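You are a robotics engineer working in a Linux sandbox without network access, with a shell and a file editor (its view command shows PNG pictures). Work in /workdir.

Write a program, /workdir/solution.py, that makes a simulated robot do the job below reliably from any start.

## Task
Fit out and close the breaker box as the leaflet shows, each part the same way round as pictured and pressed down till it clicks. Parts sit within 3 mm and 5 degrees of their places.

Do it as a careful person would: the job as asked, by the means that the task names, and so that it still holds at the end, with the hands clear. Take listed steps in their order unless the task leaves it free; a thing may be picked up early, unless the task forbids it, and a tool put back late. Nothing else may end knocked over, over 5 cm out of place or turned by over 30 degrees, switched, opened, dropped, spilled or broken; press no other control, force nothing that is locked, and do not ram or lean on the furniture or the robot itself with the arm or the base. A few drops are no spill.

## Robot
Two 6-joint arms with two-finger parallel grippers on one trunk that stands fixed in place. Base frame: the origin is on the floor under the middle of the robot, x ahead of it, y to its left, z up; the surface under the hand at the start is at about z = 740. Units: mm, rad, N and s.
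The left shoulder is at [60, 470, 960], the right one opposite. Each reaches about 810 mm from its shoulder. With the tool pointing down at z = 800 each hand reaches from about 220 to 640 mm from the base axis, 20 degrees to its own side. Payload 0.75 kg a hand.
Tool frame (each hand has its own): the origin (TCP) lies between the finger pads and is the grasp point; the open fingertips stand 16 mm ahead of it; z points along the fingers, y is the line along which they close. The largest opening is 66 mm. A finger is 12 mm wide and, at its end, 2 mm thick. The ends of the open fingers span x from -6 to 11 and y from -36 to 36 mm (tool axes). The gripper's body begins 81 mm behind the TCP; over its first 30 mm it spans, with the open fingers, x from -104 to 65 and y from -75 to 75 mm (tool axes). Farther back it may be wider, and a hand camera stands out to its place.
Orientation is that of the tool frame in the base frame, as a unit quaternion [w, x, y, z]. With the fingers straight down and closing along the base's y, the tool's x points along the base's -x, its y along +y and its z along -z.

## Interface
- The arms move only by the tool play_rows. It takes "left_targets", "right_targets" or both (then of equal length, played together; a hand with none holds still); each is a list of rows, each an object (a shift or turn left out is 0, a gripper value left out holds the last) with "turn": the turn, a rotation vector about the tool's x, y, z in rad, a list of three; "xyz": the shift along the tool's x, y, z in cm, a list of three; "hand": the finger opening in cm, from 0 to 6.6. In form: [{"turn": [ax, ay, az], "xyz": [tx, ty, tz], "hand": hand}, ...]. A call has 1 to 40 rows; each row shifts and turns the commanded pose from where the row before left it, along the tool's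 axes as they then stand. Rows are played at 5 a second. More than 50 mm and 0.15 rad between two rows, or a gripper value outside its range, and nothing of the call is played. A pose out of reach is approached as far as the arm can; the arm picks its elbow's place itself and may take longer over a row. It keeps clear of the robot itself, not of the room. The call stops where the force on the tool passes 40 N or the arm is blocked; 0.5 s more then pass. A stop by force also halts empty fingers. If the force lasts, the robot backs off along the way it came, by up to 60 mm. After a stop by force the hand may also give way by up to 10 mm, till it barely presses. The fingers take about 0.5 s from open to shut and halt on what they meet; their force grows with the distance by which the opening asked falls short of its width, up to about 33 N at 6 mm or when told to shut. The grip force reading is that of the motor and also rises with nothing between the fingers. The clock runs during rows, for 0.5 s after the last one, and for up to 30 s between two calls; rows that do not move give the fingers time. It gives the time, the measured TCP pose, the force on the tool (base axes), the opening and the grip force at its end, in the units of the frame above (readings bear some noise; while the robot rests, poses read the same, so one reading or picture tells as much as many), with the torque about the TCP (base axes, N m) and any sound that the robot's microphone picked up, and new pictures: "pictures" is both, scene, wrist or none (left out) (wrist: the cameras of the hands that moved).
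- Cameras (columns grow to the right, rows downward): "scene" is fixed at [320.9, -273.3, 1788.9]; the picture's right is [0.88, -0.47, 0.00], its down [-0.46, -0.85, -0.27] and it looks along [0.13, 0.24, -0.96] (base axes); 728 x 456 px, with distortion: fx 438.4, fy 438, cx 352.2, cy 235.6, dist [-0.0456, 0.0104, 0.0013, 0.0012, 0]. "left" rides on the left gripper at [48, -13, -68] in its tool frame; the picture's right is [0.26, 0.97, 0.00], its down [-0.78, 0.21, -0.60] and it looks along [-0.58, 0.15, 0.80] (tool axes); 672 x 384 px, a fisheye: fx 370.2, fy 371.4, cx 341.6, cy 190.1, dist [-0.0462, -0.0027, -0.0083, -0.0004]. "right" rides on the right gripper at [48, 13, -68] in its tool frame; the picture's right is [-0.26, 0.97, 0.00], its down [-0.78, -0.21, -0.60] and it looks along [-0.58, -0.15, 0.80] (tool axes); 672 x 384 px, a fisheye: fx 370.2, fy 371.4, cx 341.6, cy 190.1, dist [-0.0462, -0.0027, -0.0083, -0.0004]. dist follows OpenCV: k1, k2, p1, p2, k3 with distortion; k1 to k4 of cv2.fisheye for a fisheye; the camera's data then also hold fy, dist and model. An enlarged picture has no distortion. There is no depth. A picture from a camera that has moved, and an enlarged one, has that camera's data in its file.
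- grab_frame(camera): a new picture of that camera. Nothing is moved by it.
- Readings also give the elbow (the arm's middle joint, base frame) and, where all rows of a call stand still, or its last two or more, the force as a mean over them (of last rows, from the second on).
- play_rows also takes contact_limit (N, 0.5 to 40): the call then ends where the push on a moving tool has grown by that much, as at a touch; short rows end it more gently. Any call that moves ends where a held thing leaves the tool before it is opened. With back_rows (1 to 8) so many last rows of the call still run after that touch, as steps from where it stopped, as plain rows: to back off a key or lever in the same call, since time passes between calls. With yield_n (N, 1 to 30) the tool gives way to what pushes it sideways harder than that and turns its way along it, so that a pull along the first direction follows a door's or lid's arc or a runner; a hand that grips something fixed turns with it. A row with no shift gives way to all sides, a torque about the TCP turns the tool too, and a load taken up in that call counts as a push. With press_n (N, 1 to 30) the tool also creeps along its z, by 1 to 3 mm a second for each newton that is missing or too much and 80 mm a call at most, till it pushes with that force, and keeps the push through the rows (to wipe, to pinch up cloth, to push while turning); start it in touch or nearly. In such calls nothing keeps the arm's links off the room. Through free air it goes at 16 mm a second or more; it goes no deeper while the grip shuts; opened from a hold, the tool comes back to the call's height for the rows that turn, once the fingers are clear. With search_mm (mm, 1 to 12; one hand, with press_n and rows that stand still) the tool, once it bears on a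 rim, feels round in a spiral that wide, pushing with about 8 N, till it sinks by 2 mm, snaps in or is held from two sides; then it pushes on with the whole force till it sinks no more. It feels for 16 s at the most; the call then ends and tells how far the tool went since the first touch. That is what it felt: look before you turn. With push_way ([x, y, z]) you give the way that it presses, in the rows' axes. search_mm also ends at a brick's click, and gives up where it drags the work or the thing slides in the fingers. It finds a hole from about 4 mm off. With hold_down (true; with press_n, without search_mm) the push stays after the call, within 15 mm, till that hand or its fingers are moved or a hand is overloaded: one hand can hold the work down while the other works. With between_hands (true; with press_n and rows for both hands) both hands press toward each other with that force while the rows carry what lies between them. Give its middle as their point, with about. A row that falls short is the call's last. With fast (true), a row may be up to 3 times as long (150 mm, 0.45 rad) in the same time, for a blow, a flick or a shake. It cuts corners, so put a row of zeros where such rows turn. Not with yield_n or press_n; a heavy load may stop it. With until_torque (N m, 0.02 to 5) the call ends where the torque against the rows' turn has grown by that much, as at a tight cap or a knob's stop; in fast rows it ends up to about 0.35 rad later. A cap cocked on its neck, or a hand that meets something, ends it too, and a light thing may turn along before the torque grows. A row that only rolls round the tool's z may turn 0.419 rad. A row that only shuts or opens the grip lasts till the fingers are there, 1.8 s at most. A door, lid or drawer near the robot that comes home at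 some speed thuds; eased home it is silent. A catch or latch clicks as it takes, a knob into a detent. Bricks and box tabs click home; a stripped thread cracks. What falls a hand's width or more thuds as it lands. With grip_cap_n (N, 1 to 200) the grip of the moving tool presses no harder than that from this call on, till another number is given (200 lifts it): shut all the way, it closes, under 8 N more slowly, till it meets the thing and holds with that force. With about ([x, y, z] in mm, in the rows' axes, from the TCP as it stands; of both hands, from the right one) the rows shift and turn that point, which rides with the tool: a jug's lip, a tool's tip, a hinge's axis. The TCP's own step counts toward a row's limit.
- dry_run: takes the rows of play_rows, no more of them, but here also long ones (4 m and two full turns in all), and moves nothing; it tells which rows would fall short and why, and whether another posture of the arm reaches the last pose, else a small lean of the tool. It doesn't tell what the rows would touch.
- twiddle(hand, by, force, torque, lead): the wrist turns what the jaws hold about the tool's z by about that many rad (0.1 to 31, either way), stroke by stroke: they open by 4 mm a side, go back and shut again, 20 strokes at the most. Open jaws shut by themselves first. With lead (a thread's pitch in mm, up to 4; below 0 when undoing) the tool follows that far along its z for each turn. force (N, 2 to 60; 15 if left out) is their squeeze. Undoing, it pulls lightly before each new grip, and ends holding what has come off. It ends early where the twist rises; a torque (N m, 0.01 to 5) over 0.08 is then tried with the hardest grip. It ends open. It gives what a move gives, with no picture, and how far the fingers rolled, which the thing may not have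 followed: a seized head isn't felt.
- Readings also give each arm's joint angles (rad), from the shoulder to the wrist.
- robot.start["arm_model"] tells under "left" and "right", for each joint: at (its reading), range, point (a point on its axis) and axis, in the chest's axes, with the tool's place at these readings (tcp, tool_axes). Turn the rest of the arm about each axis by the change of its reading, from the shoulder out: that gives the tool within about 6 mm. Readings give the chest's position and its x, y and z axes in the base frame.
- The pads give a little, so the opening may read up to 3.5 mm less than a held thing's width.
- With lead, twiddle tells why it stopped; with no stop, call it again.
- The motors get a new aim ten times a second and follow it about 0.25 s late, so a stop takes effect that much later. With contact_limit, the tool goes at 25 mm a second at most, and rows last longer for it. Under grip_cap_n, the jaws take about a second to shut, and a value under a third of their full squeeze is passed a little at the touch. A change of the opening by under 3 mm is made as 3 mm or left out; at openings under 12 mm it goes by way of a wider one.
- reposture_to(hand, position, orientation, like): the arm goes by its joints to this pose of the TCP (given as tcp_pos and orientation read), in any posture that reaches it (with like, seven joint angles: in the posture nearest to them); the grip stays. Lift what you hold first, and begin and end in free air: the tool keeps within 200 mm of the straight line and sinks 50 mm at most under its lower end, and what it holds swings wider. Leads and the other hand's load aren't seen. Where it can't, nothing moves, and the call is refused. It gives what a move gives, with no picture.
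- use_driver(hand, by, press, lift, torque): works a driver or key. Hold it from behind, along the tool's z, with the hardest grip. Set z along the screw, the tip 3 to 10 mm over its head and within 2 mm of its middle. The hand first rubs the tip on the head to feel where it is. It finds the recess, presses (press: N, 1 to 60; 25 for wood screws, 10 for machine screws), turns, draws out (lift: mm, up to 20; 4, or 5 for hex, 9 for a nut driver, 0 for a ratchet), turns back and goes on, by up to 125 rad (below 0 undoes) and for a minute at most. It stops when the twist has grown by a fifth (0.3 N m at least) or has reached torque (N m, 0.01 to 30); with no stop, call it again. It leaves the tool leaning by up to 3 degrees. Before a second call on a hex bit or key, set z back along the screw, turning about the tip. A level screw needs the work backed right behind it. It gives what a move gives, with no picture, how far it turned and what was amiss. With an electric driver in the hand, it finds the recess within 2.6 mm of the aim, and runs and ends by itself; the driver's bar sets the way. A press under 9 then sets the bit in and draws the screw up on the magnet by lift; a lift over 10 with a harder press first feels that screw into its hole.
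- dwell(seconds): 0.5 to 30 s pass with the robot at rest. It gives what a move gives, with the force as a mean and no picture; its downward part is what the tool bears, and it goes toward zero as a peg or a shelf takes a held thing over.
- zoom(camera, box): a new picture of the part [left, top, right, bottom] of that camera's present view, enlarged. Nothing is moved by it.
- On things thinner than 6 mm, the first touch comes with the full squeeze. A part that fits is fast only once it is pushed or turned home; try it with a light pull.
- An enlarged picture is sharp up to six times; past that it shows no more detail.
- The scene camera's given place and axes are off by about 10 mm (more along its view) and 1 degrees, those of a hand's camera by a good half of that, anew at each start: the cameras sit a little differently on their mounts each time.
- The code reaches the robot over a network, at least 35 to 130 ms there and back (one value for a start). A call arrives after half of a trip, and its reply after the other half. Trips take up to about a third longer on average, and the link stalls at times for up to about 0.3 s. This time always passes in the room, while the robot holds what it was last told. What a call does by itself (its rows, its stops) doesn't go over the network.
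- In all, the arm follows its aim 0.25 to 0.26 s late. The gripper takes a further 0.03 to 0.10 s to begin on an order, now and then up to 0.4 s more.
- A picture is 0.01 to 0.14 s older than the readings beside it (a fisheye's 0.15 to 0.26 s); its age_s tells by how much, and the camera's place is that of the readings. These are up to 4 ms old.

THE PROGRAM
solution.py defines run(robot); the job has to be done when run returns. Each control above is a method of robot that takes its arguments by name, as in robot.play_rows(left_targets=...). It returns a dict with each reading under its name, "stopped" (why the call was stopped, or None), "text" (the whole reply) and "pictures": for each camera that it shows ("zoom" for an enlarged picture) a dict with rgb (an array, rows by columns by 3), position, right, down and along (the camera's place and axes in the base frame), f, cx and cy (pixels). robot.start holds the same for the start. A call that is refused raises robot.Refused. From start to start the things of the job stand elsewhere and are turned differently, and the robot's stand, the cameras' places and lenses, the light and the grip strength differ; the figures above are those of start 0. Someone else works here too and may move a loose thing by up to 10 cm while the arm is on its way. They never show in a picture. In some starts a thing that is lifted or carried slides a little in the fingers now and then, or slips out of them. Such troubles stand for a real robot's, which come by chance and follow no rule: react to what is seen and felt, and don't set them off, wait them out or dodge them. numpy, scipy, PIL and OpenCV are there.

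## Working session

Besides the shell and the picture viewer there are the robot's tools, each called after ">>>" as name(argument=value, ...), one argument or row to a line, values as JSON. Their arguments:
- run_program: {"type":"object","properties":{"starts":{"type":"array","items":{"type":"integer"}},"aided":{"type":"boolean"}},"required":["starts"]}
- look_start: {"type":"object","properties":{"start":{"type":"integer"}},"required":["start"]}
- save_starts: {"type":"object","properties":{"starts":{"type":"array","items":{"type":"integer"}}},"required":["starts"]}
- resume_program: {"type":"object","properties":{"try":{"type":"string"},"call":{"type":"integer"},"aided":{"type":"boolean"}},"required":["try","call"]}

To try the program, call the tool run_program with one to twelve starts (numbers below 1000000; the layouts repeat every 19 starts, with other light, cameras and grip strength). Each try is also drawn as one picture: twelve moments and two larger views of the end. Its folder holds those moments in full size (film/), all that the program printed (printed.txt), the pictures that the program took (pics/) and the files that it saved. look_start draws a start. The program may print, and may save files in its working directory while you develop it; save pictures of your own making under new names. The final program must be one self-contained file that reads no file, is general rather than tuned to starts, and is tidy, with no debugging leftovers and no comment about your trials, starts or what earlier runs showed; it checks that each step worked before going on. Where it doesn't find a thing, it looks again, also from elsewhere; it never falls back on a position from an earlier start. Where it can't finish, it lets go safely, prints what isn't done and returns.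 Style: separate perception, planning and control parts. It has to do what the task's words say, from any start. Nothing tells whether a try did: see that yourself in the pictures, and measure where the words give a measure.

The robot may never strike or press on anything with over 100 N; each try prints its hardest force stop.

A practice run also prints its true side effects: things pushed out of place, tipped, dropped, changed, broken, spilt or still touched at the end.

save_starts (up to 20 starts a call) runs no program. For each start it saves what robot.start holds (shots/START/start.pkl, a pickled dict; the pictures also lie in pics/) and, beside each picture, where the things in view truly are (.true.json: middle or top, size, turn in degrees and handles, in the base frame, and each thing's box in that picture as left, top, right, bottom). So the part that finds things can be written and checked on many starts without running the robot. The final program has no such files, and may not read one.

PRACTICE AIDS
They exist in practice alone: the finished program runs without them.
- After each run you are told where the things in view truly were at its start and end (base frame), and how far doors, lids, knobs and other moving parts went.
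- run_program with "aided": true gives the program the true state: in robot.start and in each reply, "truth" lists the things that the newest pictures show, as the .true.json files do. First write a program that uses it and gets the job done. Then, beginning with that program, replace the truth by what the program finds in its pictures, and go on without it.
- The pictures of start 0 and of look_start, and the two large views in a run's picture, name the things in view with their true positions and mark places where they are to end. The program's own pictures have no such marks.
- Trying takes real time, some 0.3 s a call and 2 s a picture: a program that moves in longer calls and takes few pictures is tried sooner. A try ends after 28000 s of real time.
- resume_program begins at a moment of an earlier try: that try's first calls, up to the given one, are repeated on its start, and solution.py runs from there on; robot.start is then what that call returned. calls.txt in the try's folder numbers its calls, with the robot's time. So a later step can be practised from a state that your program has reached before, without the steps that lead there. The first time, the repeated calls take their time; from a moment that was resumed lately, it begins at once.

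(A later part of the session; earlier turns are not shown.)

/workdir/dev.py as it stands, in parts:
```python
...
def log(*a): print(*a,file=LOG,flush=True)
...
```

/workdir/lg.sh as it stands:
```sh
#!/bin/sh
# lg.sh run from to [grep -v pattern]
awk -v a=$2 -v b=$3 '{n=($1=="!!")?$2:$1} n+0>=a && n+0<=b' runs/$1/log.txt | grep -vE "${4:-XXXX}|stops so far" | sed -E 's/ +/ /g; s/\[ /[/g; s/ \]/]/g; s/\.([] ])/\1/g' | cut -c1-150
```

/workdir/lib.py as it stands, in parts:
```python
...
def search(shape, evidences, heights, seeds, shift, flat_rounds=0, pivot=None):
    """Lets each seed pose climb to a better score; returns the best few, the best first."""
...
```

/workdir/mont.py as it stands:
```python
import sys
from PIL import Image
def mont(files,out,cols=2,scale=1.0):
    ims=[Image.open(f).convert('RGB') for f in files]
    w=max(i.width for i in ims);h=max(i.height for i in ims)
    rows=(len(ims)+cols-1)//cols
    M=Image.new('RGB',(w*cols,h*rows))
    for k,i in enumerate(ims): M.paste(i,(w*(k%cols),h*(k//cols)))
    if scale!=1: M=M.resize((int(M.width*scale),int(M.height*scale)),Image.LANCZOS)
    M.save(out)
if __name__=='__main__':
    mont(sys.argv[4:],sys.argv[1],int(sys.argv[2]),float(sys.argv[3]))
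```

```bash
cd /workdir && cat > tmp/ins.py <<'EOF'
import re,glob,sys,collections
import numpy as np
num=lambda s:[float(x) for x in re.findall(r'-?\d+\.?\d*',s)]
rows=[]
for f in sorted(sum([glob.glob(f'runs/{r}_*/log.txt') for r in sys.argv[2:]],[])):
    name=None;cur=None
    for l in open(f):
        w=l.split()
        if '=====' in l: name=' '.join(w[6:]); cur=None
        elif 'put True' in l: cur=dict(f=f[5:-8],n=w[0],name=name,ev=[],reach=0); rows.append(cur)
        elif cur is None: continue
        elif 'SETBACK' in l: cur['ev'].append('SB'); cur=None
        elif w[1]=='travel':
            if not cur['reach']: cur['reach']=float(w[-1]); cur['arm']=w[2][0]
            else: cur['ev'].append('T')
        elif w[1]=='lined': cur['ev'].append('L')
        elif w[1]=='lower': cur['low']=num(l.split('[')[1])
        elif w[1]=='wiggle':
            m=num(l.split('[')[1])
            if w[2]=='0' and 'low' in cur: cur['ev'].append('(%.1f,%.1f,%.0f)'%tuple(cur.pop('low')))
            cur['ev'].append('w%.0f'%m[2])
        elif w[1]=='press':
            if 'low' in cur: cur['ev'].append('(%.1f,%.1f,%.0f)'%tuple(cur.pop('low')))
            if cur['ev'][-1] in('*','o*'): cur['ev'].append(w[2][:2]+'[%.1f,%.1f,%.1f]'%tuple(num(l.split('[')[1])))
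            else: cur['ev'].append('p')
        elif 'heard' in l: cur['ev'].append('o'*('pop' in l)+'*'*('snap' in l))
for r in rows:
    if re.search(sys.argv[1],r['name']) and r['reach']: print(r['f'].replace('_start','/'),r['n'],r['name'][:3],r['arm'],int(r['reach']),''.join(r['ev']))
EOF
python3 tmp/ins.py "switch|breaker" 023 024 | sort -k5,5n | cut -c1-150
```

```text
023/64 401 bla r 475 LL(0.1,-0.2,2)ppo*18[0.2,-0.5,0.1]*22[0.6,-0.4,-0.3]p*30[1.8,-1.1,-1.9]
023/64 507 gre r 484 LL(3.3,0.2,4)w4w4w5w-1*10[-0.8,-0.8,-1.4]
023/52 948 gre r 498 LL(0.1,0.5,3)w3p*14[0.4,-0.1,1.8]
023/63 300 mai l 522 LL(0.4,0.6,1)ppp*22[-0.1,1.1,-0.2]
024/82 375 mai l 523 LL(-0.8,-1.7,2)ppp*22[-0.4,-0.4,-0.3]
024/74 511 mai l 524 LL(-0.2,-1.9,1)pp*18[0.2,-1.0,-0.7]
024/69 902 bla r 528 LL(1.7,-1.2,2)w2p*14[2.3,-1.3,1.6]
023/66 752 mai l 530 LL(0.4,-1.7,2)ppp*22[-0.1,-0.5,0.5]
024/85 771 mai l 530 LL(0.1,-1.4,2)w3ppp*22[-0.3,-0.1,1.2]
023/53 763 gre r 532 LL(0.2,0.5,2)w2ppp*22[1.4,-1.3,1.8]
023/49 511 mai l 534 LL(0.4,-0.3,1)pppp*26[-0.5,1.0,-0.9]
023/64 470 bla r 534 LL(0.3,0.3,3)w2p*14[0.2,-0.3,0.3]
023/56 719 mai l 536 LL(0.3,-1.0,1)ppp*22[0.2,-1.1,0.2]
024/69 1179 gre r 536 LL(1.2,-0.3,4)w1ppp*22[0.9,-0.8,-0.6]
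023/64 574 gre r 537 LL(0.3,-0.3,2)w2*10[0.0,-0.3,0.8]
024/68 490 mai l 537 LL(0.4,-1.4,3)w2ppp*22[-0.4,-0.6,1.6]
023/53 440 mai l 538 LL(-1.8,-1.7,1)ppp*22[-1.4,1.6,-0.6]
023/63 464 bla l 538 LL(0.3,-1.3,2)w2pp*18[-0.1,0.2,0.2]
023/53 701 gre r 539 LL(-0.1,0.2,0)p*14[-0.8,1.0,-0.8]
024/82 536 bla l 539 LL(-0.1,-0.8,4)w4w1ppp*22[-0.2,-0.6,1.2]
023/52 563 saf r 540 LL(1.2,-0.0,4)w1pp*18[-0.6,-0.6,-0.2]
023/51 698 bla l 541 LL(-0.4,-1.0,3)w3w2pp*18[-0.9,0.2,-0.3]
023/51 534 mai l 543 LL(0.1,0.1,2)ppp*22[0.1,-0.2,0.7]
023/64 230 mai l 543 LL(0.0,0.8,-0)pp*18[1.7,1.1,-1.9]
023/66 1219 gre r 543 LL(0.7,0.3,4)w0pp*18[-0.5,-0.3,-0.3]
024/69 1087 gre r 543 LL(-0.2,-0.2,0)pp*18[-0.4,-0.6,-0.7]
023/52 1016 gre r 544 LL(0.4,0.5,2)p*14[0.2,0.7,1.2]
023/52 902 bla r 545 LL(0.1,0.3,2)w3po*14[-0.8,0.3,1.2]*18[-0.8,0.3,1.2]
023/56 755 saf l 545 LL(-0.5,-1.6,2)pp*18[0.1,-0.4,0.4]
023/63 501 bla l 545 LL(1.1,-1.0,10)w8w2ppppp*30[0.4,0.9,-0.7]
024/82 576 bla l 545 LL(-0.2,-1.9,4)w3ppp*22[-0.2,-0.5,0.6]
023/51 630 ora l 546 LL(-0.1,-0.2,1)pp*18[-1.4,0.3,-0.8]
023/52 796 ora r 546 LL(-0.1,0.8,1)p*14[-0.2,0.1,0.5]
023/63 584 gre l 547 LL(-0.6,-4.2,3)w1p*14[1.0,0.6,0.7]
024/82 662 gre l 547 LL(-0.2,-2.2,4)w4w2ppp*22[-0.4,-0.5,0.8]
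023/52 493 mai r 548 LL(-0.9,1.2,1)pp*18[0.1,0.5,-0.7]
024/68 863 gre r 548 LL*(1.0,0.3,3)w-1
023/63 428 ora l 549 LL(-0.2,-0.2,2)w1ppp*22[-0.7,0.3,0.5]
023/64 297 saf r 549 LL(0.1,0.2,2)w1pppp*26[0.6,0.2,0.4]
023/51 594 saf l 550 LL(-0.2,-0.5,1)pp*18[-0.1,0.4,-0.2]
023/51 732 gre l 550 LL(-1.1,-0.3,0)ppp*22[-0.5,0.6,-0.8]
023/56 1041 gre r 550 LLo*(0.3,0.6,2)p
023/58 991 gre r 550 LL(-0.6,0.7,3)w2p*14[-0.4,-0.4,1.3]
024/69 997 bla r 550 LL(-1.1,-0.2,-0)p*14[-0.7,0.2,-0.9]
024/69 618 mai l 551 LL(0.2,-1.7,2)w2pp*18[-0.6,-0.7,1.6]
024/82 495 ora l 551 LL(0.5,-1.1,9)w3w2ppp*22[-0.5,-0.9,1.0]
024/68 789 gre r 552 LL(0.2,-0.8,2)ppo*18[0.2,-0.5,0.3]*22[0.2,-0.5,0.3]
023/49 804 gre r 553 LL(0.8,-0.6,1)p*14[0.5,-0.5,0.8]
023/64 365 ora r 553 LL*(1.2,-0.5,4)w1
023/66 1121 gre r 553 LL(0.3,-0.0,2)po*14[-0.6,0.3,-0.5]p*22[-0.9,0.4,-0.7]
023/58 529 mai l 555 LL(0.7,-0.7,1)ppp*22[-0.4,-0.3,-0.5]
023/63 390 saf l 555 LL(-0.3,-0.9,1)pp*18[0.6,-0.1,0.1]
023/53 475 saf l 556 LL(-0.1,-1.1,3)w2ppp*22[0.4,0.6,1.5]
023/56 914 bla r 556 LL(1.4,-1.6,5)w3pp*18[0.4,-1.3,0.1]o*
023/63 546 gre l 556 LL(0.4,-1.8,10)w6(-0.4,-0.5,2)p*14[-1.0,-0.8,0.2]
024/74 745 bla l 556 LL(-0.6,-1.3,1)p*14[-0.3,-0.9,0.6]
024/82 463 saf l 557 LL(0.2,-0.8,1)ppp*22[-0.3,0.3,-0.3]
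024/82 619 gre l 557 LL(-0.5,-2.3,11)w8(-0.9,-0.7,0)pp*18[-1.1,-0.4,-1.0]
023/49 871 gre r 558 LL(0.4,-0.8,1)p*14[-0.2,0.1,-0.1]
023/51 662 bla l 558 LL(1.0,-1.0,2)w2p*14[0.0,-0.2,0.6]
024/74 667 ora l 558 LL(-0.4,-0.4,3)w3ppp*22[0.3,0.4,0.2]
023/51 766 gre l 559 LL(-0.2,-1.0,1)pp*18[-0.2,-0.1,0.3]
023/58 896 gre r 559 LL(-0.2,0.4,2)w2ppp*22[-0.1,-0.8,0.9]
023/56 977 gre r 561 LL(1.6,0.4,6)w2p*14[0.6,-0.1,1.5]
023/53 552 bla l 562 LL*(-0.0,-1.0,2)p
023/52 605 ora l 565 LLo*(-0.2,-1.4,2)ppppppTT(1.2,0.8,-2)pppppppTT(0.3,-1.2,-3)pp*17[-1.0,-0.2,-5.1]T(0.7,-1.0,-4)ppppppT(1.1,-1.4,-6)pppppppTT(2.1,0
023/58 671 ora l 565 LL(0.4,-1.1,3)w3w3pp*18[0.6,0.6,1.0]
023/53 513 ora l 566 LL(0.7,-0.3,2)w2pppp*26[-0.2,-0.2,0.1]
023/58 773 bla l 566 LL(-0.1,-0.6,1)pppp*26[0.6,-0.7,-0.3]
024/74 630 saf l 567 LL(-1.0,-0.9,2)pp*18[-0.7,0.7,-0.2]
024/85 947 ora l 567 LL(-0.5,-1.4,3)w1pppp*26[-0.2,-0.3,0.1]
023/58 627 saf l 568 LL(1.1,-2.5,2)w2ppp*22[0.8,0.4,0.6]
024/68 718 bla l 568 LL(-0.1,-4.4,7)w8w7w7w1pp*18[-2.4,-0.5,1.1]o*
023/49 741 bla l 569 LL(0.1,-1.6,4)w2pp*18[-0.1,-0.4,0.5]
023/66 907 ora l 569 LL(-0.4,-0.8,3)w2pp*18[0.0,-0.5,1.4]
024/68 619 ora l 569 LL(0.1,-0.7,3)w2p*14[-1.1,-0.6,0.9]o*
023/49 647 ora l 571 LL(-0.8,0.1,3)w2*10[-0.9,1.3,0.6]
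023/66 1046 bla l 571 LL(-3.1,-5.4,11)w11w11w2pp*18[-3.4,-0.1,-0.1]o*
024/74 709 bla l 572 LL(0.3,-1.2,3)w2p*14[-0.5,-0.1,1.9]
024/74 777 gre l 572 LL(0.3,-0.7,2)pp*18[0.5,0.8,0.7]
023/66 869 saf l 573 LL(0.1,-0.6,2)pp*18[-0.7,-0.2,0.3]
023/52 831 bla l 575 LL(0.8,-1.2,5)w6w3ow2pppo*22[-0.8,-0.1,-0.3]*26[-0.9,-0.1,-0.8]p*
023/56 813 ora l 575 LL(-0.3,-3.4,3)w3w1pppp*26[-0.6,0.1,0.7]
023/58 706 bla l 575 LL(-0.1,-3.7,2)w2pp*18[-1.2,0.2,-0.5]
024/68 583 saf l 575 LL(-0.4,-1.5,3)w2ppp*22[-0.4,0.1,1.7]
023/49 609 saf l 577 LL(2.5,-0.7,2)pppo*22[1.5,-0.3,0.3]*26[0.4,-0.2,-0.2]
024/85 1127 bla l 578 LL(0.5,-1.8,13)w12w10w9w8w5w-7(3.3,0.7,6)pppppp(0.5,0.9,-2)pppppp(-2.0,1.5,-5)pppppT(-0.8,0.9,-9)ppppppSB
024/85 988 bla l 578 LL(0.8,-1.5,6)w5w6w5w5w5w5L(0.9,-1.2,4)w5w2pppppp(-2.1,-3.7,3)w3pppppp(-3.0,-5.3,4)w4w3w2ppppppT(0.1,-0.7,0)pppppppSB
023/53 619 gre l 580 LL(-0.0,-2.2,3)w3ppppppTT(2.9,0.5,-1)pppppppSB
024/68 653 bla l 580 LL(0.6,-1.3,2)p*14[0.0,-1.2,0.4]
024/69 812 ora l 580 LL(0.5,-1.9,1)pppp*26[-0.2,0.5,0.2]
024/74 810 gre l 580 LL(0.3,-0.9,2)w2ppppp*30[0.6,0.7,0.4]o*
023/66 942 bla l 582 LL(1.7,-0.8,6)w7w6o*w2ppppppT(0.9,-1.1,-4)pppppppT(2.0,-0.5,0)p*13[0.6,0.1,-0.9]
023/49 678 bla l 583 LL(0.2,-0.8,3)w3p*14[0.3,0.1,0.3]
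024/69 755 saf l 583 LL(1.0,-1.1,2)pp*18[0.3,0.8,0.3]
024/85 909 saf r 583 LL(1.9,0.1,3)w2pp*18[1.6,-1.0,1.8]
023/56 849 bla l 586 LL(-0.5,-3.5,5)w2ppp*22[-0.1,-0.3,1.0]o*
023/53 586 bla l 590 LL(-0.5,-1.2,1)p*14[-0.8,0.4,0.3]
023/58 813 gre l 590 LL(-0.4,-1.5,3)w-1ppppppTT(0.6,0.6,-4)ppppppSB
```

```bash
cd /workdir && cat runs/019_*/log.txt runs/02[34]_*/log.txt | grep -o "heard: [^']*" | sort | uniq -c; python3 tmp/ins.py "plate" 023 024 | cut -c1-170;  python3 tmp/ins.py "busbar|cover" 023 024 | sort -k3,3 -k5,5n | cut -c1-130
```

```text
     13 heard: pop
      3 heard: pop, pop
    333 heard: snap
     12 heard: snap, pop
      1 heard: snap, pop, pop
      4 heard: snap, snap
023/51 965 bla r 562 L(0.8,1.4,2)w3ppppT(0.8,1.2,-2)ppppppp*
023/51 1034 bla r 548 L(0.3,0.8,1)ppp*22[-0.2,0.0,-1.2]
023/52 1137 bla r 558 L(-0.0,-0.4,1)p*14[-0.4,-0.3,-2.2]
023/52 1174 bla r 548 L(1.3,-0.4,3)w3pp*18[-0.1,0.0,1.9]
023/53 895 bla r 553 L(0.4,-0.2,-0)ppp*22[-0.2,-0.7,-1.8]
023/53 930 bla r 545 L(2.5,-0.9,3)w2p*14[0.4,-1.0,-1.2]
023/56 1169 bla r 572 SB
023/56 1235 bla r 563 L(0.4,0.3,1)p*14[-0.4,0.4,-2.2]
023/58 1121 bla r 573 L(1.0,1.6,4)w5w3ppp*22[-0.4,-1.0,-1.8]
023/58 1153 bla r 556 L(0.3,0.4,1)p*14[-0.4,0.0,-0.2]
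023/63 719 bla r 579 L(0.6,0.4,0)pp*18[0.0,-0.4,-1.1]
023/63 753 bla r 570 L(0.2,-0.2,0)p*14[-0.1,-0.4,-1.0]
023/64 696 bla r 529 L(0.6,0.1,2)p*14[-0.6,0.6,-2.5]
023/64 728 bla r 515 L(0.4,-0.3,1)p*14[-1.1,1.3,-4.0]
024/68 984 bla r 564 L(0.0,-1.0,-2)pp*18[-0.1,-0.5,-3.3]
024/68 1016 bla r 555 L(2.0,-0.6,2)pp*18[2.3,-1.1,0.0]
024/69 1293 bla r 546 L(0.4,-0.0,1)p*14[-0.1,-0.5,-1.8]
024/69 1325 bla r 537 L(1.7,0.1,9)w2pppp(2.5,-3.2,1)pppp(4.4,-5.6,-0)ppppT(0.3,0.5,-7)ppppppp(0.7,1.4,-4)pppppppSB
024/74 1069 bla r 567 L(1.8,0.8,2)w1pp*18[0.5,-0.2,-0.8]
024/74 1106 bla r 557 L(0.7,0.0,1)pp*18[0.2,-0.1,-1.7]
024/82 874 bla r 579 L(-1.3,0.4,-1)p*14[-1.4,-0.4,-2.6]
024/82 906 bla r 569 L(0.0,-0.8,-1)p*14[-0.9,-0.6,-2.1]
024/69 1214 bus r 508 L(1.6,1.2,8)w3po*14[-0.8,-0.9,0.5]*18[-1.4,-1.0,-0.4]
023/58 1029 bus l 530 L(-0.1,-0.5,1)p*14[-3.2,-0.4,-2.1]
024/82 698 bus l 530 LL(1.0,-0.7,2)w2pp*18[0.1,0.1,-0.6]
023/49 907 bus l 531 L(0.3,-1.1,6)w4w1pp*18[-2.1,-0.3,-1.5]
024/74 850 bus l 531 L(1.2,-1.1,3)w2p*14[-2.2,-1.1,-0.5]
023/63 622 bus l 534 LL*(0.1,0.1,1)p
023/56 1076 bus l 537 LL(0.8,-0.3,3)w3w2p*14[-0.0,-0.3,0.6]
023/64 605 bus r 539 LL(2.0,0.2,5)w1pp*18[1.0,-0.4,-0.9]
023/53 803 bus l 540 L(0.8,-0.7,3)w2*10[-0.2,-0.3,1.6]
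024/68 897 bus l 543 L*(0.9,-0.6,0)p
023/52 1054 bus r 550 LL*(1.0,-0.2,2)p
023/51 875 bus l 551 L(1.3,-0.4,6)w1p*14[-1.9,0.7,-1.7]
023/51 910 cov r 521 L(-0.0,1.1,1)pTT(0.7,-0.5,-4)pp*17[-2.6,-1.0,-6.4]
023/58 1062 cov r 525 L(1.1,1.1,4)w0pTT(1.4,-1.2,-2)pp*17[-2.0,-0.7,-4.9]
023/56 1113 cov r 527 L(-0.3,0.7,3)w2pTT(0.4,-1.5,-1)pp*17[-0.6,-0.1,-2.9]
023/53 838 cov r 529 L(0.7,0.5,3)w1pTT(0.8,-0.8,-2)ppp*21[0.3,-0.4,-4.1]
024/74 1018 cov l 535 L(-0.5,-0.9,2)p(2.0,-0.6,-3)ppp*21[-1.2,-0.4,-5.5]
023/52 1085 cov r 536 L(-1.1,0.0,0)pT(0.8,-0.1,-3)pppp*25[0.2,-0.7,-4.4]
024/69 1246 cov r 536 L(-0.6,0.2,1)pT(0.3,0.9,-3)pp*17[-2.8,0.2,-5.4]
024/68 927 cov r 538 L(-0.1,-0.1,0)pTT(0.5,-1.1,-2)pp*17[-3.3,-1.2,-5.2]
023/63 660 cov r 539 L(-0.6,0.8,1)pTT(0.6,-0.8,-3)ppp*21[0.2,0.1,-5.8]
024/74 886 cov r 541 L(-1.9,2.4,1)pTT(0.2,-0.3,-5)pppppppT(0.9,-0.1,-2)pppppppT(1.0,-0.7,-4)ppppppT(0.7,-1.2,-2)pppppppSB
024/82 734 cov r 541 L(-0.9,0.4,1)pTT(-0.2,-0.1,-4)ppp*21[0.5,0.8,-5.0]
023/49 940 cov r 542 L(0.1,0.4,0)pTT(2.0,-2.0,9)pp*17[-0.5,-0.1,-4.0]
023/64 642 cov r 551 L(0.1,0.1,2)w-1pT(0.6,1.1,-4)ppp*21[-0.2,0.3,-5.7]
```

```bash
cd /workdir && python3 tmp/ins.py "entry| bar" 023 024 | sort -k3,3 -k5,5n | cut -c1-110; cat runs/02[34]_*/log.txt | grep -c "put False"
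```

```text
023/63 78 cab l 427 L(1.0,-0.5,17)w12(0.9,-0.6,1)pp*18[0.4,0.4,-0.5]
024/82 83 cab l 430 L(0.6,-0.5,2)p*14[0.7,0.2,0.6]
023/51 76 cab l 472 L(0.1,-1.0,16)w12(-0.9,-0.7,1)pp*18[-1.0,-0.7,0.0]
023/64 122 cab r 489 L(0.5,-0.1,1)pp*18[0.3,-0.2,-0.4]
023/53 142 cab l 494 L(1.5,-1.2,15)w14w14w14w9(-0.4,-1.4,0)ppp*22[-0.3,-1.5,-2.6]
023/64 84 cab r 512 L(1.7,-0.4,16)w11(1.3,-0.1,1)ppp*22[1.0,0.3,-0.4]
023/56 116 cab l 522 L(-0.8,-0.3,17)w16w17w16w16w16w16L(1.7,-1.4,17)w15w15w15w15w15w14L(-0.3,-0.9,3)w0ppppppT(
023/52 181 cab r 527 L(0.4,1.2,-0)ppppppT(0.3,-0.8,-5)pppppppSB
023/52 334 cab r 529 L(0.9,0.9,14)w7*(-0.9,0.5,-1)p
023/55 108 cab l 530 L(1.1,-0.5,15)w10(0.3,-0.3,1)pp*18[0.4,-0.3,0.1]
024/74 118 cab l 530 L(0.3,-0.4,1)ppp*22[0.9,0.3,-0.4]
023/52 85 cab r 534 L(-0.3,0.4,-0)pppp*26[-0.2,-0.5,-1.6]
023/56 528 cab r 534 L(0.7,1.8,16)w14w9(-0.3,0.6,1)pp*18[0.4,-0.5,-1.7]
023/56 377 cab r 536 L(0.9,0.8,17)w12(0.3,0.1,-0)ppppppT(0.8,1.1,-4)pppppppSB
023/56 309 cab l 537 L(-0.2,-1.3,2)pp*18[-1.0,-0.9,-0.5]
023/58 108 cab l 537 L(1.0,-0.2,15)w15w8(-1.0,-1.4,0)p*14[-0.5,-0.6,-1.3]
023/51 325 cab l 538 L(0.4,-0.9,1)pp*18[0.6,-0.4,-0.2]
023/51 170 cab l 542 L(0.4,-0.4,-0)ppppppT(1.1,-1.4,-3)pppppppSB
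023/53 212 cab r 542 L(0.6,0.6,14)w9(0.5,0.1,1)ppp*22[0.1,0.1,-0.6]
024/68 265 cab l 542 L(0.2,-0.7,1)ppp*22[0.0,-0.6,-0.9]
023/63 123 cab r 546 L(0.9,0.7,2)ppp*22[0.0,-0.3,-0.4]
024/69 326 cab r 548 L(1.0,-0.4,-0)ppp*22[1.0,-0.1,-2.2]
024/85 493 cab r 548 L(0.0,0.4,0)pp*18[0.1,-0.1,-0.9]
023/66 332 cab r 549 L(0.8,0.7,16)w16w10(-1.1,-0.9,-2)ppppppT(1.2,0.9,-3)pppppppSB
024/85 334 cab r 550 L(0.6,0.6,0)ppppppT(0.7,1.7,-2)pppppppSB
023/66 496 cab r 551 L(0.7,1.2,16)w12(0.5,-0.1,-0)p*14[0.1,0.1,-1.1]
024/82 120 cab r 551 L(1.1,0.1,15)w13w6(-0.2,0.4,1)ppp*22[-0.3,-1.2,-1.5]
023/49 348 cab r 555 L(0.8,0.9,16)w8(-0.5,0.6,1)pp*18[-0.3,-0.3,-0.7]
024/68 332 cab r 555 L(0.1,0.2,1)ppp*22[0.2,0.6,-0.1]
023/49 280 cab l 558 L(0.4,-0.6,16)w8(0.2,-0.3,2)ppp*22[-1.0,0.1,0.2]
024/54 218 cab r 559 L(-0.3,0.0,-1)pppp*26[-1.1,0.4,-7.0]
024/54 108 cab l 560 L(0.9,-0.4,1)pp*18[-0.0,-0.4,-1.0]
023/58 335 cab r 561 L(1.7,-0.8,17)w9(1.1,-0.4,3)pp*18[0.8,-0.5,1.8]
023/66 265 cab l 561 L(-0.0,-1.3,1)pp*18[0.2,-0.6,-0.3]
023/49 110 cab l 562 L(2.5,-2.5,17)w17w9(0.9,0.0,-1)ppppppT(1.5,0.2,-3)pppppppSB
024/68 108 cab l 562 L(0.8,-0.8,1)ppppppT(0.9,-1.4,-2)pppppppSB
024/73 238 cab r 562 L(0.3,1.1,0)ppp*22[-0.5,-0.8,-8.5]
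024/74 237 cab l 562 L(0.8,-1.0,2)w2pppp*26[0.8,0.0,-0.3]
024/85 108 cab l 562 L(0.5,-0.8,0)ppppppT(1.4,-1.5,-2)pppppppSB
023/66 107 cab l 564 L(1.0,-0.5,17)w16w10(-0.9,0.8,-1)ppppppT(-0.7,-1.4,-3)pppppppSB
024/73 127 cab l 564 L(-0.0,-1.0,1)p*14[0.0,-0.8,-0.3]
024/85 269 cab l 564 L(0.1,-0.2,2)p*14[-0.6,-0.0,-0.5]
023/58 175 cab r 566 L(1.2,1.6,17)w17w10(-0.6,-0.2,-0)ppppppT(2.1,1.7,-2)pppppppSB
024/69 114 cab l 571 L(0.1,-0.6,-0)ppppppT(-0.1,-1.5,-2)pppppppSB
024/50 108 cab r 582 L(0.2,2.9,18)w17w18w17w17w17w16L(-0.5,1.4,0)ppppppTT(1.4,-1.3,-2)pppppppSB
024/69 261 cab r 584 L(-0.3,0.4,1)ppp*22[-0.0,-0.2,-1.2]
024/73 391 ear l 482 LTTSB
023/52 430 ear r 528 L(0.9,1.5,5)w2p*14[-1.5,0.2,-0.7]
023/64 189 ear r 535 L(1.2,0.5,2)ppp*22[-0.2,0.7,-1.1]
024/82 345 ear l 552 L(1.3,-0.6,7)w7w2p*14[-0.0,0.7,-0.1]
024/69 529 ear r 553 L(0.8,1.0,0)pppp*26[-0.2,1.0,0.2]
024/68 457 ear r 555 L(0.3,0.4,2)p*14[0.5,0.0,0.4]
024/73 366 ear l 558 LT
023/49 476 ear r 559 L(-0.5,1.7,6)w7w3pp*18[-0.3,0.5,0.5]
023/63 267 ear l 559 L(1.4,-1.0,7)w7w6w1p*14[0.3,1.2,0.0]
023/53 345 ear r 560 L(0.5,0.8,2)pp*18[0.7,0.2,0.4]
023/58 496 ear r 573 L(2.2,-1.0,2)w2*10[1.1,-0.7,0.9]
023/51 446 ear r 575 L(0.7,0.6,2)w1pp*18[-0.4,0.4,-0.0]
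023/66 664 ear r 577 L(1.7,-0.4,1)p*14[0.9,-0.4,0.2]
024/74 418 ear l 577 L*(0.2,-1.0,0)p
024/85 680 ear r 578 L(2.2,-1.1,2)w2p*14[1.2,-1.7,0.0]
023/56 626 ear r 580 L(1.4,2.4,8)w6w1p*14[0.3,-0.4,-1.6]
024/69 421 neu r 355 LTTT
023/63 196 neu l 522 L(1.3,-0.8,2)w2ppp*22[0.3,0.5,0.6]
024/82 186 neu l 524 L(0.9,-0.9,2)w3p*14[0.7,-0.8,1.5]
024/69 389 neu l 530 LTT
024/74 356 neu l 547 L(2.0,-0.9,4)w-0ppp*22[-0.6,1.6,-2.1]
023/64 158 neu r 559 L(1.7,1.7,6)w2*10[-0.1,-0.2,-0.2]
023/66 590 neu l 560 L(-0.2,-1.1,-0)p*14[-0.7,-0.2,-1.4]
023/51 394 neu l 562 L*(1.3,-0.5,1)p
023/58 436 neu l 564 L(0.5,-0.1,1)ppp*22[0.1,1.0,-0.8]
024/68 425 neu l 565 L(0.3,-0.4,1)p*14[-0.3,-0.3,-0.1]
024/85 619 neu l 567 L(0.5,-1.4,6)w4w2pp*18[-1.1,-0.2,1.0]
024/73 308 neu l 569 L(1.4,-0.5,1)p*14[0.7,0.1,-0.4]
023/49 444 neu l 570 L(0.9,-0.2,1)pp*18[-0.5,0.1,-1.1]
024/54 281 neu l 571 L(1.2,-0.1,2)p*14[-0.7,-0.2,-0.5]SB
023/53 304 neu l 572 L(1.1,0.2,2)w3ppp*22[0.9,1.2,0.4]
023/56 590 neu l 574 L(1.2,-1.2,2)p*14[0.7,-0.6,-0.2]
023/52 398 neu l 578 L(-0.3,-2.5,8)w3*10[-1.8,-0.6,0.8]
024/69 472 neu l 581 L(1.3,-1.0,2)ppp*22[0.1,0.5,-0.4]
161
```

```bash
cd /workdir && ./lg.sh 024_start69 1309 1430 "  fit|stray|held|press" | cut -c1-130; cat > pic.sh <<'EOF'
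#!/bin/sh
# pic.sh run call -> file name of the picture of that call
k=$(grep -n zoom runs/$1/calls.txt | awk -F: -v c=$2 '$1==c{print NR}'); ls runs/$1/pics/*_zoom.png | sort -t/ -k4 -n | sed -n ${k}p
EOF
chmod +x pic.sh
```

```text
1309 ===== t=1971 real=1885 cpu=117 mem=263 blanking plate
1313 travel right [-0.5 0.1 -0.6] reach 444.74
1315 glance right 0.43 113 [-0.1 0.1 0] base [-14.5 1.3 4.1] [-0.1 3 0]
1315 lying <blankin [-146 -425 3] t10/13 err [-0.7 0.4 -0.1] dy-2> v1315 right 50.00 0.69
1318 lower 4.34 [1.4 -0.7 4.4] [-0.5 0.6 3.4]
1319 lower 2.17 [-0.1 0.9 1.2] [-6.9 0.6 3.4]
1320 lower 0.00 [-1.8 0.3 -1.4] [-5.3 0.2 3.8]
1321 at grasp [0.1 0.2 -1.3] [4.9 -0.1 -7.6]
1322 gripped 50.00 49.00 [-0.3 0.2 -1.1]
1325 glance right 0.46 97 [0 0.4 0.1] base [-14.5 1.3 4.1] [-0.1 3 0]
1325 carrying <blankin [-147 -425 33] t10/9 err [0.4 0.4 -1.3] dy0> v1325
1325 shift in hand [-0.3 0.1 -0.2 0.2 0.2 -0.4]
1325 put True [-11 -88.6 70.2] [-0.1 -0 1]
1327 travel right [-0.6 1.3 -1.5] reach 537.49
1331 glance right 0.38 858 [0.4 0.1 0.3] base [-14.4 1.2 4.1] [-0.1 2.9 -0.1]
1331 carrying <blankin [-11 -89 85] t3/4 err [0.5 -0.6 -3] dy1> v1331
1331 lined up [0.3 0.3 0.9]
1332 lower 6.15 [0.9 -0.3 9.3] [-7.3 -4.4 5.7]
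1333 lower 3.43 [1.7 0.1 9.4] [-11.5 -8 7.2]
1334 wiggle 0 [-2.3 -2.7 2.2] [15.4 6.8 -2.1] 49.00
1342 lower 0.44 [1.4 -2.4 0.4] [-10.9 -7 4.8]
1343 lower -2.00 [2.5 -3.2 1] [-11.3 -8.5 5.6]
1351 lower 0.09 [3.6 -5.6 1.1] [-4.2 -5.4 5.1]
1352 lower -2.00 [4.4 -5.6 -0] [-2.5 -3.9 4.5]
1362 travel right [0.1 -0.3 -2.2] reach 556.92
1364 glance right 0.37 721 [-1 0.3 -0] base [-14.5 0.6 4.1] [-0.1 3 0.1]
1365 lower 6.96 [-0.7 -1.1 6.9] [-10.1 -6.3 1.7]
1366 lower 4.16 [-0.8 0.6 4.7] [-5.1 -3.5 3.5]
1367 lower 1.37 [-1.2 -0.7 -0.5] [-12.5 -8.9 0.9]
1367 lower -1.42 [-1.2 -0.7 -0.5] [-12.5 -8.9 0.9]
1368 lower -4.21 [-0.8 -0.4 -4.9] [-12.9 -9.4 0]
1369 lower -7.00 [0.3 0.5 -7] [-2.5 -2 2.6]
1381 glance right 0.38 667 [-0.2 -0 0] base [-13.5 0.5 4.1] [-0.1 3 0.1]
1382 lower 10.44 [0 0.5 9.5] [-10 -8.3 0.8]
1383 lower 7.53 [0.5 -0.6 7.8] [-7.2 -6.2 1.2]
1384 lower 4.63 [0.4 1.1 5.9] [-4 -3.2 3.3]
1385 lower 1.72 [-0.1 0.7 2.9] [-6.7 -5.8 1.9]
1386 lower -1.19 [-0.8 0.2 -1.2] [-10.5 -7.8 1.3]
1387 lower -4.09 [-0.5 0.4 -3.8] [-7 -4.6 2.3]
1388 lower -7.00 [0.7 1.4 -4.4] [-2.8 -2.3 3.1]
1397 SETBACK the blanking plate does not click
1403 travel right [-0.3 -0.5 1.5] reach 372.79
1412 survey v1412 <blankin [-11 -88 82] t64/3 err [-2.1 -16.5 5.6] dy-3>
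1416 travel right [-1 1.6 0.2] reach 545.06
1418 glance right 0.50 1107 [-0.2 -0.3 0.1] base [-13 0.6 4.2] [-0.1 3 -0.1]
1418 lying <blankin [-12 -91 80] t3/3 err [-2.8 -19.6 4.1] dy-0> v1418 right 50.00 2.05
1421 travel right [-0.7 1 -0.7] reach 525.33
1423 lower 4.30 [-0.3 0.6 4.6] [-5.5 -2.4 2.6]
1424 lower 2.15 [-0.4 0.4 2.3] [-6.2 -2.5 3]
1425 lower 0.00 [0.1 0.3 -0.5] [-7 -3.2 2.4]
1425 at grasp [0.1 0.3 -0.5] [-7 -3.2 2.4]
1426 gripped 50.00 0.00 [0.7 0.3 -1.5]
1427 SETBACK the fingers did not take hold as planned
```

```bash
cd /workdir && cat > pic.sh <<'EOF'
#!/bin/sh
# pic.sh run call -> file name of the picture of that call
k=$(grep -n zoom runs/$1/calls.txt | awk -F: -v c=$2 '$1==c{print NR}'); echo runs/$1/pics/$(ls runs/$1/pics | grep '_zoom.png' | sort -n | sed -n ${k}p)
EOF
python3 mont.py tmp/m.png 2 0.8 runs/024_start69/v1331.jpg $(./pic.sh 024_start69 1364) $(./pic.sh 024_start69 1381) runs/024_start69/v1418.jpg; ./lg.sh 024_start69 1334 1358 "  fit|stray|held|lower" | cut -c1-130
```

```text
1334 wiggle 0 [-2.3 -2.7 2.2] [15.4 6.8 -2.1] 49.00
1335 press 10.00 [-0.8 -3 0.3] [-10.5 -7 16.2] 49.00
1336 press 14.00 [0.1 -2.4 0] [-4.1 -3.6 18.9] 49.00
1337 press 18.00 [-0 -1.3 -1.7] [7.2 2.9 19.6] 49.00
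1338 press 22.00 [0.5 -1.8 -2.2] [-1.6 -0.2 21.7] 49.00
1344 press 10.00 [3 -2.2 0.9] [-6.3 -3.6 10.9] 49.00
1345 press 14.00 [3.1 -2.3 0.8] [2.3 0.5 14.7] 49.00
1346 press 18.00 [2.8 -2.1 -0.1] [8.9 4.1 19.8] 49.00
1347 press 22.00 [2.4 -2.3 -0.8] [-3.3 -1.9 21.5] 49.00
1353 press 10.00 [4.9 -3.6 -0.1] [5.2 2.1 9.3] 49.00
1354 press 14.00 [4.6 -4.2 -0.4] [-1.7 -0.1 13.8] 49.00
1355 press 18.00 [4.6 -4.2 -0.4] [3.4 1.1 16.8] 49.00
1356 press 22.00 [4.6 -4.5 -0.6] [5.4 3.2 20.1] 49.00
```

View /workdir/tmp/m.png

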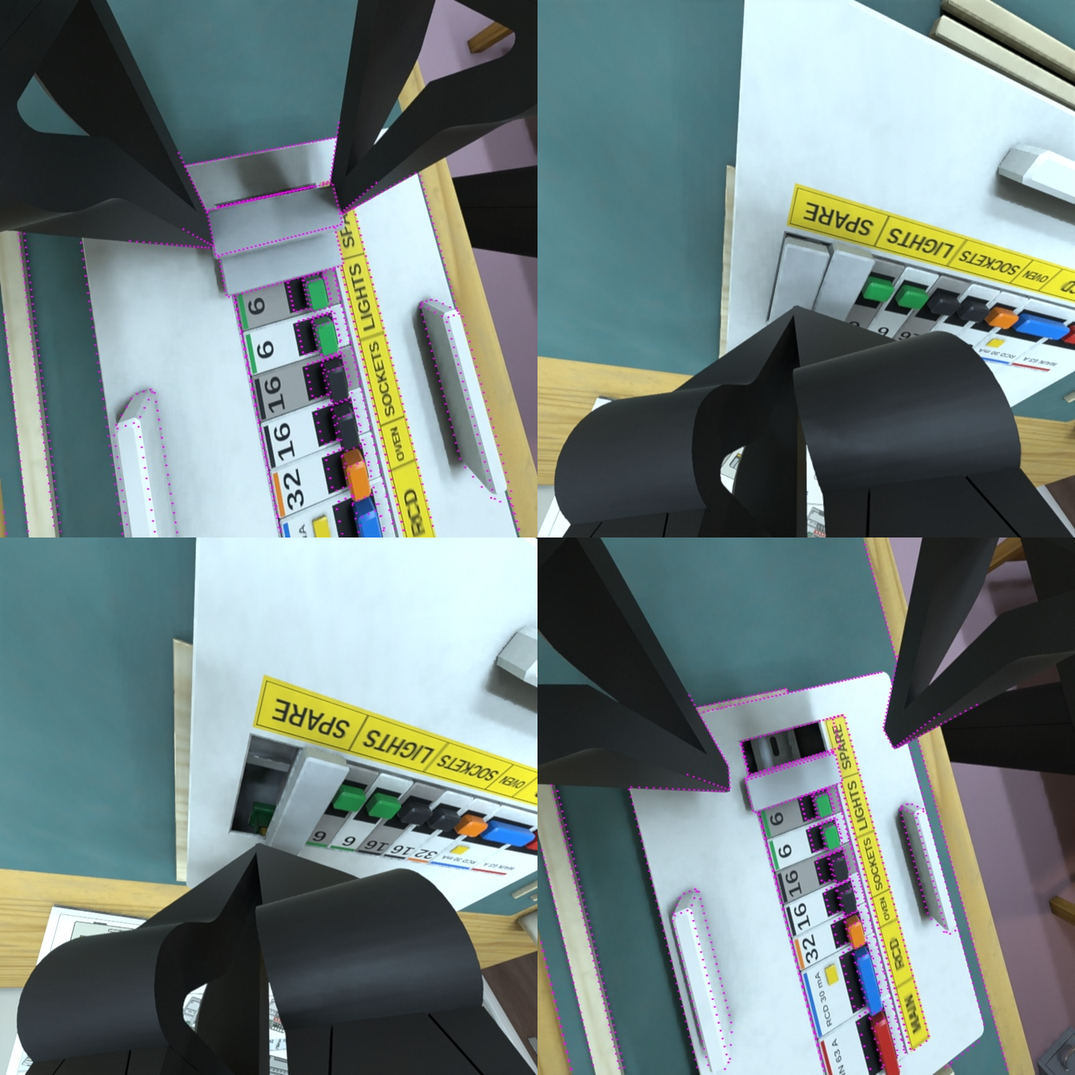

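```bash
cd /workdir && for f in runs/019_start40 runs/019_start43 runs/019_start46; do grep -B3 -h "!!.*left the tool" $f/log.txt | sed -E 's/ +/ /g' | cut -c1-110; done; ./lg.sh 024_start50 150 260 "  fit|stray|held|press|lower|glance" | cut -c1-140
```

```text
841 lower 0.00 [ 0.9 4.4 -0.7] [-10.4 -2. 1.7]
846 at grasp [1.9 2.7 3. ] [11. 2.2 -4.2]
847 gripped 8.00 7.50 [1.5 2.6 2.8]
 !! 848 ['stopped in row 5 (right hand): the held thing left the tool; the commanded pose is now the measured 
286 press 10.00 [-0.2 0.4 1.4] [ 0. -0.3 9.8] 50.80
 !! 287 ['heard: snap'] None
287 press 14.00 [-0.5 -0.1 0.2] [-13.9 13.6 19.4] 50.80
 !! 290 ['stopped in row 4 (left hand): the held thing left the tool; the commanded pose is now the measured o
700 lower 0.00 [ 1.4 -2.2 0.8] [-11.8 -0.2 3.1]
704 at grasp [-1.2 -1.1 -1.3] [-9.3 -0.9 3.5]
705 gripped 45.00 44.70 [-1. -1.4 -1.1]
 !! 706 ['stopped in row 5 (left hand): the held thing left the tool; the commanded pose is now the measured o
--
973 lower 0.00 [0.9 0.5 1.1] [-2.2 0.1 3.1]
973 at grasp [0.9 0.5 1.1] [-2.2 0.1 3.1]
974 gripped 45.00 44.10 [0.2 0.2 0.9]
 !! 975 ['stopped in row 5 (left hand): the held thing left the tool; the commanded pose is now the measured o
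151 travel right [-0.4 1.1 1.1] reach 372.55
154 travel left [-2.1 -0.7 -2.6] reach 534.79
173 SETBACK the cable entry does not click
179 travel left [0.6 -0.5 2.5] reach 371.35
188 survey v188 <cover [70 -280 30] t0/0 err [-0 -0.1 0] dy-0> <main sw [159 318 17] t81/80 err [-0.3 0.6 -0.7]> <safety [161 228 17] t86/86
192 travel left [0.9 -0.1 -0.6] reach 574.75
194 lying <cable e [-22 59 13] t178/180 err [0.4 -0.2 -2.3]> v194 left 14.00 16.23
199 at grasp [-0.3 0.9 -1.4] [-12.7 10.6 3.3]
200 gripped 14.00 13.00 [0.5 0.7 -0.8]
203 carrying <cable e [-21 58 45] t179/180 err [0.5 -1.4 -0.2]> v203
203 shift in hand [1.6 0.1 1.9 0.1 1.3 -0.5]
203 SETBACK there is no place for the cable entry
207 carrying <cable e [-20 56 61] t180/179 err [-0 -1.3 -0.2]> v207
207 SETBACK there is no place for the cable entry
211 carrying <cable e [-20 55 72] t179/179 err [0.3 -2 0.3]> v211
211 SETBACK there is no place for the cable entry
215 carrying <cable e [-19 54 84] t180/179 err [0.7 -1.8 0.4]> v215
215 SETBACK there is no place for the cable entry
219 carrying <cable e [-20 54 97] t180/179 err [0.1 -1.7 -0]> v219
219 SETBACK there is no place for the cable entry
223 carrying <cable e [-21 56 111] t179/179 err [-0.1 -1.4 0.1]> v223
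223 SETBACK there is no place for the cable entry
227 carrying <cable e [-23 58 122] t179/179 err [0.5 -1.3 0.2]> v227
227 SETBACK there is no place for the cable entry
231 carrying <cable e [-26 60 135] t179/179 err [0.1 -1.2 0.4]> v231
231 SETBACK there is no place for the cable entry
235 carrying <cable e [-28 61 151] t179/179 err [0.7 -2.1 0.2]> v235
235 SETBACK there is no place for the cable entry
235 ===== t=317 real=364 cpu=45 mem=254 nest
239 carrying <cable e [-32 63 162] t178/178 err [0.9 -2 0.8]> v239
239 SETBACK there is no place for the cable entry
243 carrying <cable e [-37 67 175] t178/178 err [0.4 -1.5 0.3]> v243
243 SETBACK there is no place for the cable entry
247 carrying <cable e [-40 69 187] t178/178 err [0.5 -1.7 0.4]> v247
247 SETBACK there is no place for the cable entry
251 carrying <cable e [-45 72 196] t177/177 err [0.3 -2 0.3]> v251
251 SETBACK there is no place for the cable entry
255 carrying <cable e [-48 74 211] t177/177 err [0.7 -1.6 0.8]> v255
255 SETBACK there is no place for the cable entry
259 carrying <cable e [-53 77 229] t177/177 err [0.4 -1.7 1.3]> v259
259 SETBACK there is no place for the cable entry
```

```bash
cd /workdir && ./lg.sh 024_start73 60 520 "  fit|stray|held|press|lower|glance|travel|lined|at grasp|gripped|shift in|survey" | cut -c1-120 | head -70
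```

```text
61 station costs [1 99 99 99 1 99 99 99 99 99 99 2 3 99 99] [0 3 99 99 1 4 99 99 99 99 99 1 2 99 99] [0 1 4 99 1 2 3 4 5
61 ===== t=85 real=118 cpu=25 mem=268 cable entry
66 lying <cable e [-122 -252 9] t2/0 err [0.4 -2.1 0.2] dy-0> v66 right 34.00 4.84
76 carrying <cable e [-120 -250 39] t3/0 err [1 -0.6 -0.6] dy0> v76
76 put False [-97.5 -120 -0.2] [0 0 1]
81 carrying <cable e [-98 -118 22] t0/2 err [1.3 0.3 -0.8] dy-0> v81
98 absent <cable e [-97 -119 9] t0/0 err [-31.5 -35.5 -0.2] dy3> v98
98 SETBACK the cable entry is not where it was
119 lying <cable e [-65 -84 9] t1/0 err [0.3 -0.6 -0.3] dy1> v119 left 14.00 1.47
127 carrying <cable e [-63 -85 43] t2/1 err [-0.3 0 -0.1] dy-1> v127
127 put True [-20.8 60.1 6.1] [-0 0 1]
133 carrying <cable e [-21 60 37] t2/2 err [0 -0.5 -0.4] dy-0> v133
 !! 143 ['heard: snap'] None
146 ===== t=213 real=235 cpu=35 mem=268 cable entry
158 haul [0 0 0] [-0.9 -0.5 -2.2] [-20 9.3 4.3] 2.60
159 haul [0.5 0.3 1.3] [0 0.2 -0.6] [-16.4 8.9 0.3] 2.60
160 haul [0.5 0.3 1.3] [2.4 1.1 -1.8] [17 -9.9 -9.1] 2.60
161 haul [-0.9 -0.3 2.4] [-0.2 0.4 -0.4] [6.2 -3.7 -9.4] 2.60
162 haul [-0.9 -0.3 2.4] [0.5 -0.1 0.4] [15.7 -7.6 -8.8] 2.60
167 dragged <base [-17 0 23] t3/3 err [0.2 0.4 -0.2] dy0> v167
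175 lying <cable e [-152 -168 8] t92/90 err [-0.1 -0.1 0.9]> v175 right 34.00 7.65
184 carrying <cable e [-153 -168 39] t92/90 err [0.3 0 1.8]> v184
184 put False [-103.2 -258 6.9] [1 0 0]
188 carrying <cable e [-111 -253 18] t90/88 err [0.4 0.1 0.7]> v188
201 lying <cable e [-112 -254 7] t88/90 err [0.8 -0.4 0.3]> v201 right 34.00 4.45
209 carrying <cable e [-112 -253 36] t88/90 err [-0.4 0.8 -0.5]> v209
209 put False [-127.5 -111 -0.2] [0 0 1]
214 carrying <cable e [-128 -111 19] t5/2 err [0.7 0.2 0.5] dy-0> v214
230 lying <cable e [-128 -110 9] t0/0 err [-0.7 1.1 -0.2] dy-0> v230 right 14.00 0.35
238 carrying <cable e [-126 -109 39] t1/0 err [0.4 1.5 0.3] dy-1> v238
238 put True [-93.6 -59.9 13.8] [0.1 0 1]
243 carrying <cable e [-93 -58 46] t3/4 err [-0.3 2.7 -0.3] dy-1> v243
 !! 259 ['heard: snap'] None
262 ===== t=369 real=395 cpu=42 mem=268 neutral bar
268 lying <neutral [-59 -206 15] t2/0 err [0.5 -0.7 0.4] dy-0> v268 right 12.00 6.25
279 carrying <neutral [-59 -206 47] t4/4 err [0.7 -0.5 0.6] dy-1> v279
279 put False [-127.5 -102 0] [0 0 1]
283 carrying <neutral [-128 -101 27] t2/3 err [0.4 -0.7 1.3] dy-1> v283
299 lying <neutral [-127 -100 15] t1/0 err [0.9 -0.4 0.3] dy-0> v299 left 52.00 2.77
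308 carrying <neutral [-126 -101 45] t1/0 err [0.8 -0.1 -0] dy-0> v308
308 put True [40.3 49.1 4.1] [-0 0 1]
313 carrying <neutral [40 48 33] t3/2 err [1 -0.1 0.1] dy-0> v313
 !! 319 ['heard: snap'] None
322 ===== t=457 real=472 cpu=47 mem=268 earth bar
331 lying <earth b [-60 -300 16] t2/0 err [-0 -0.5 1.1] dy-0> v331 right 12.00 3.90
339 carrying <earth b [-59 -300 46] t2/1 err [0.9 0.5 0.9] dy-0> v339
339 put False [-123 -141 0] [0 0 1]
343 carrying <earth b [-124 -141 27] t1/1 err [0.3 0.4 1.2] dy1> v343
359 lying <earth b [-121 -140 15] t1/0 err [0.3 -0.5 0.1] dy0> v359 left 52.00 0.68
366 carrying <earth b [-122 -141 47] t2/1 err [0.4 -0.2 1.4] dy-0> v366
366 put True [48 61.5 0] [0 0 1]
370 carrying <earth b [49 61 61] t0/2 err [0.6 -0 -0.4] dy-1> v370
383 lying <busbar [-111 -0 15] t2/0 err [0.1 -0 0.1] dy-0> v383 left 18.00 0.91
391 carrying <busbar [-111 1 44] t2/0 err [-0.1 -0.4 -0.1] dy-0> v391
391 put True [38.4 279 6.4] [-1 0 0]
396 carrying <busbar [24 279 19] t90/89 err [0.4 -0 -0.3]> v396
412 haul [0 0 0] [-0.2 1.2 -1.8] [-13.5 7.7 1] 2.60
413 haul [0.1 -0.7 1.1] [-0.5 0.1 0] [-2.5 2.6 -0.5] 2.60
414 haul [0.1 -0.7 1.1] [2.4 0.6 -0.2] [13.4 -9.1 -8.1] 2.60
415 haul [-1.3 -1.1 1.2] [0.3 -0.2 0.4] [-2.8 1.5 -5.6] 2.60
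416 haul [-1.3 -1.1 1.2] [1 -0.4 1.6] [11.9 -9.2 -6.6] 2.60
421 dragged <base [-87 0 26] t3/3 err [-0.2 0.4 0.2] dy0> v421
425 absent <earth b [49 60 15] t0/90 err [-45.9 20.6 9]> v425
425 SETBACK the earth bar is not where it was
442 nudge? 77.43 61.69 [120.1 82.2 1.6] [-23.5 -40.7 0] [0.5 -0.5 -0.6]
454 SETBACK the earth bar had to be pushed free
470 SETBACK there is no getting at the earth bar
480 SETBACK there is no getting at the earth bar
490 SETBACK there is no getting at the earth bar
500 SETBACK there is no getting at the earth bar
```

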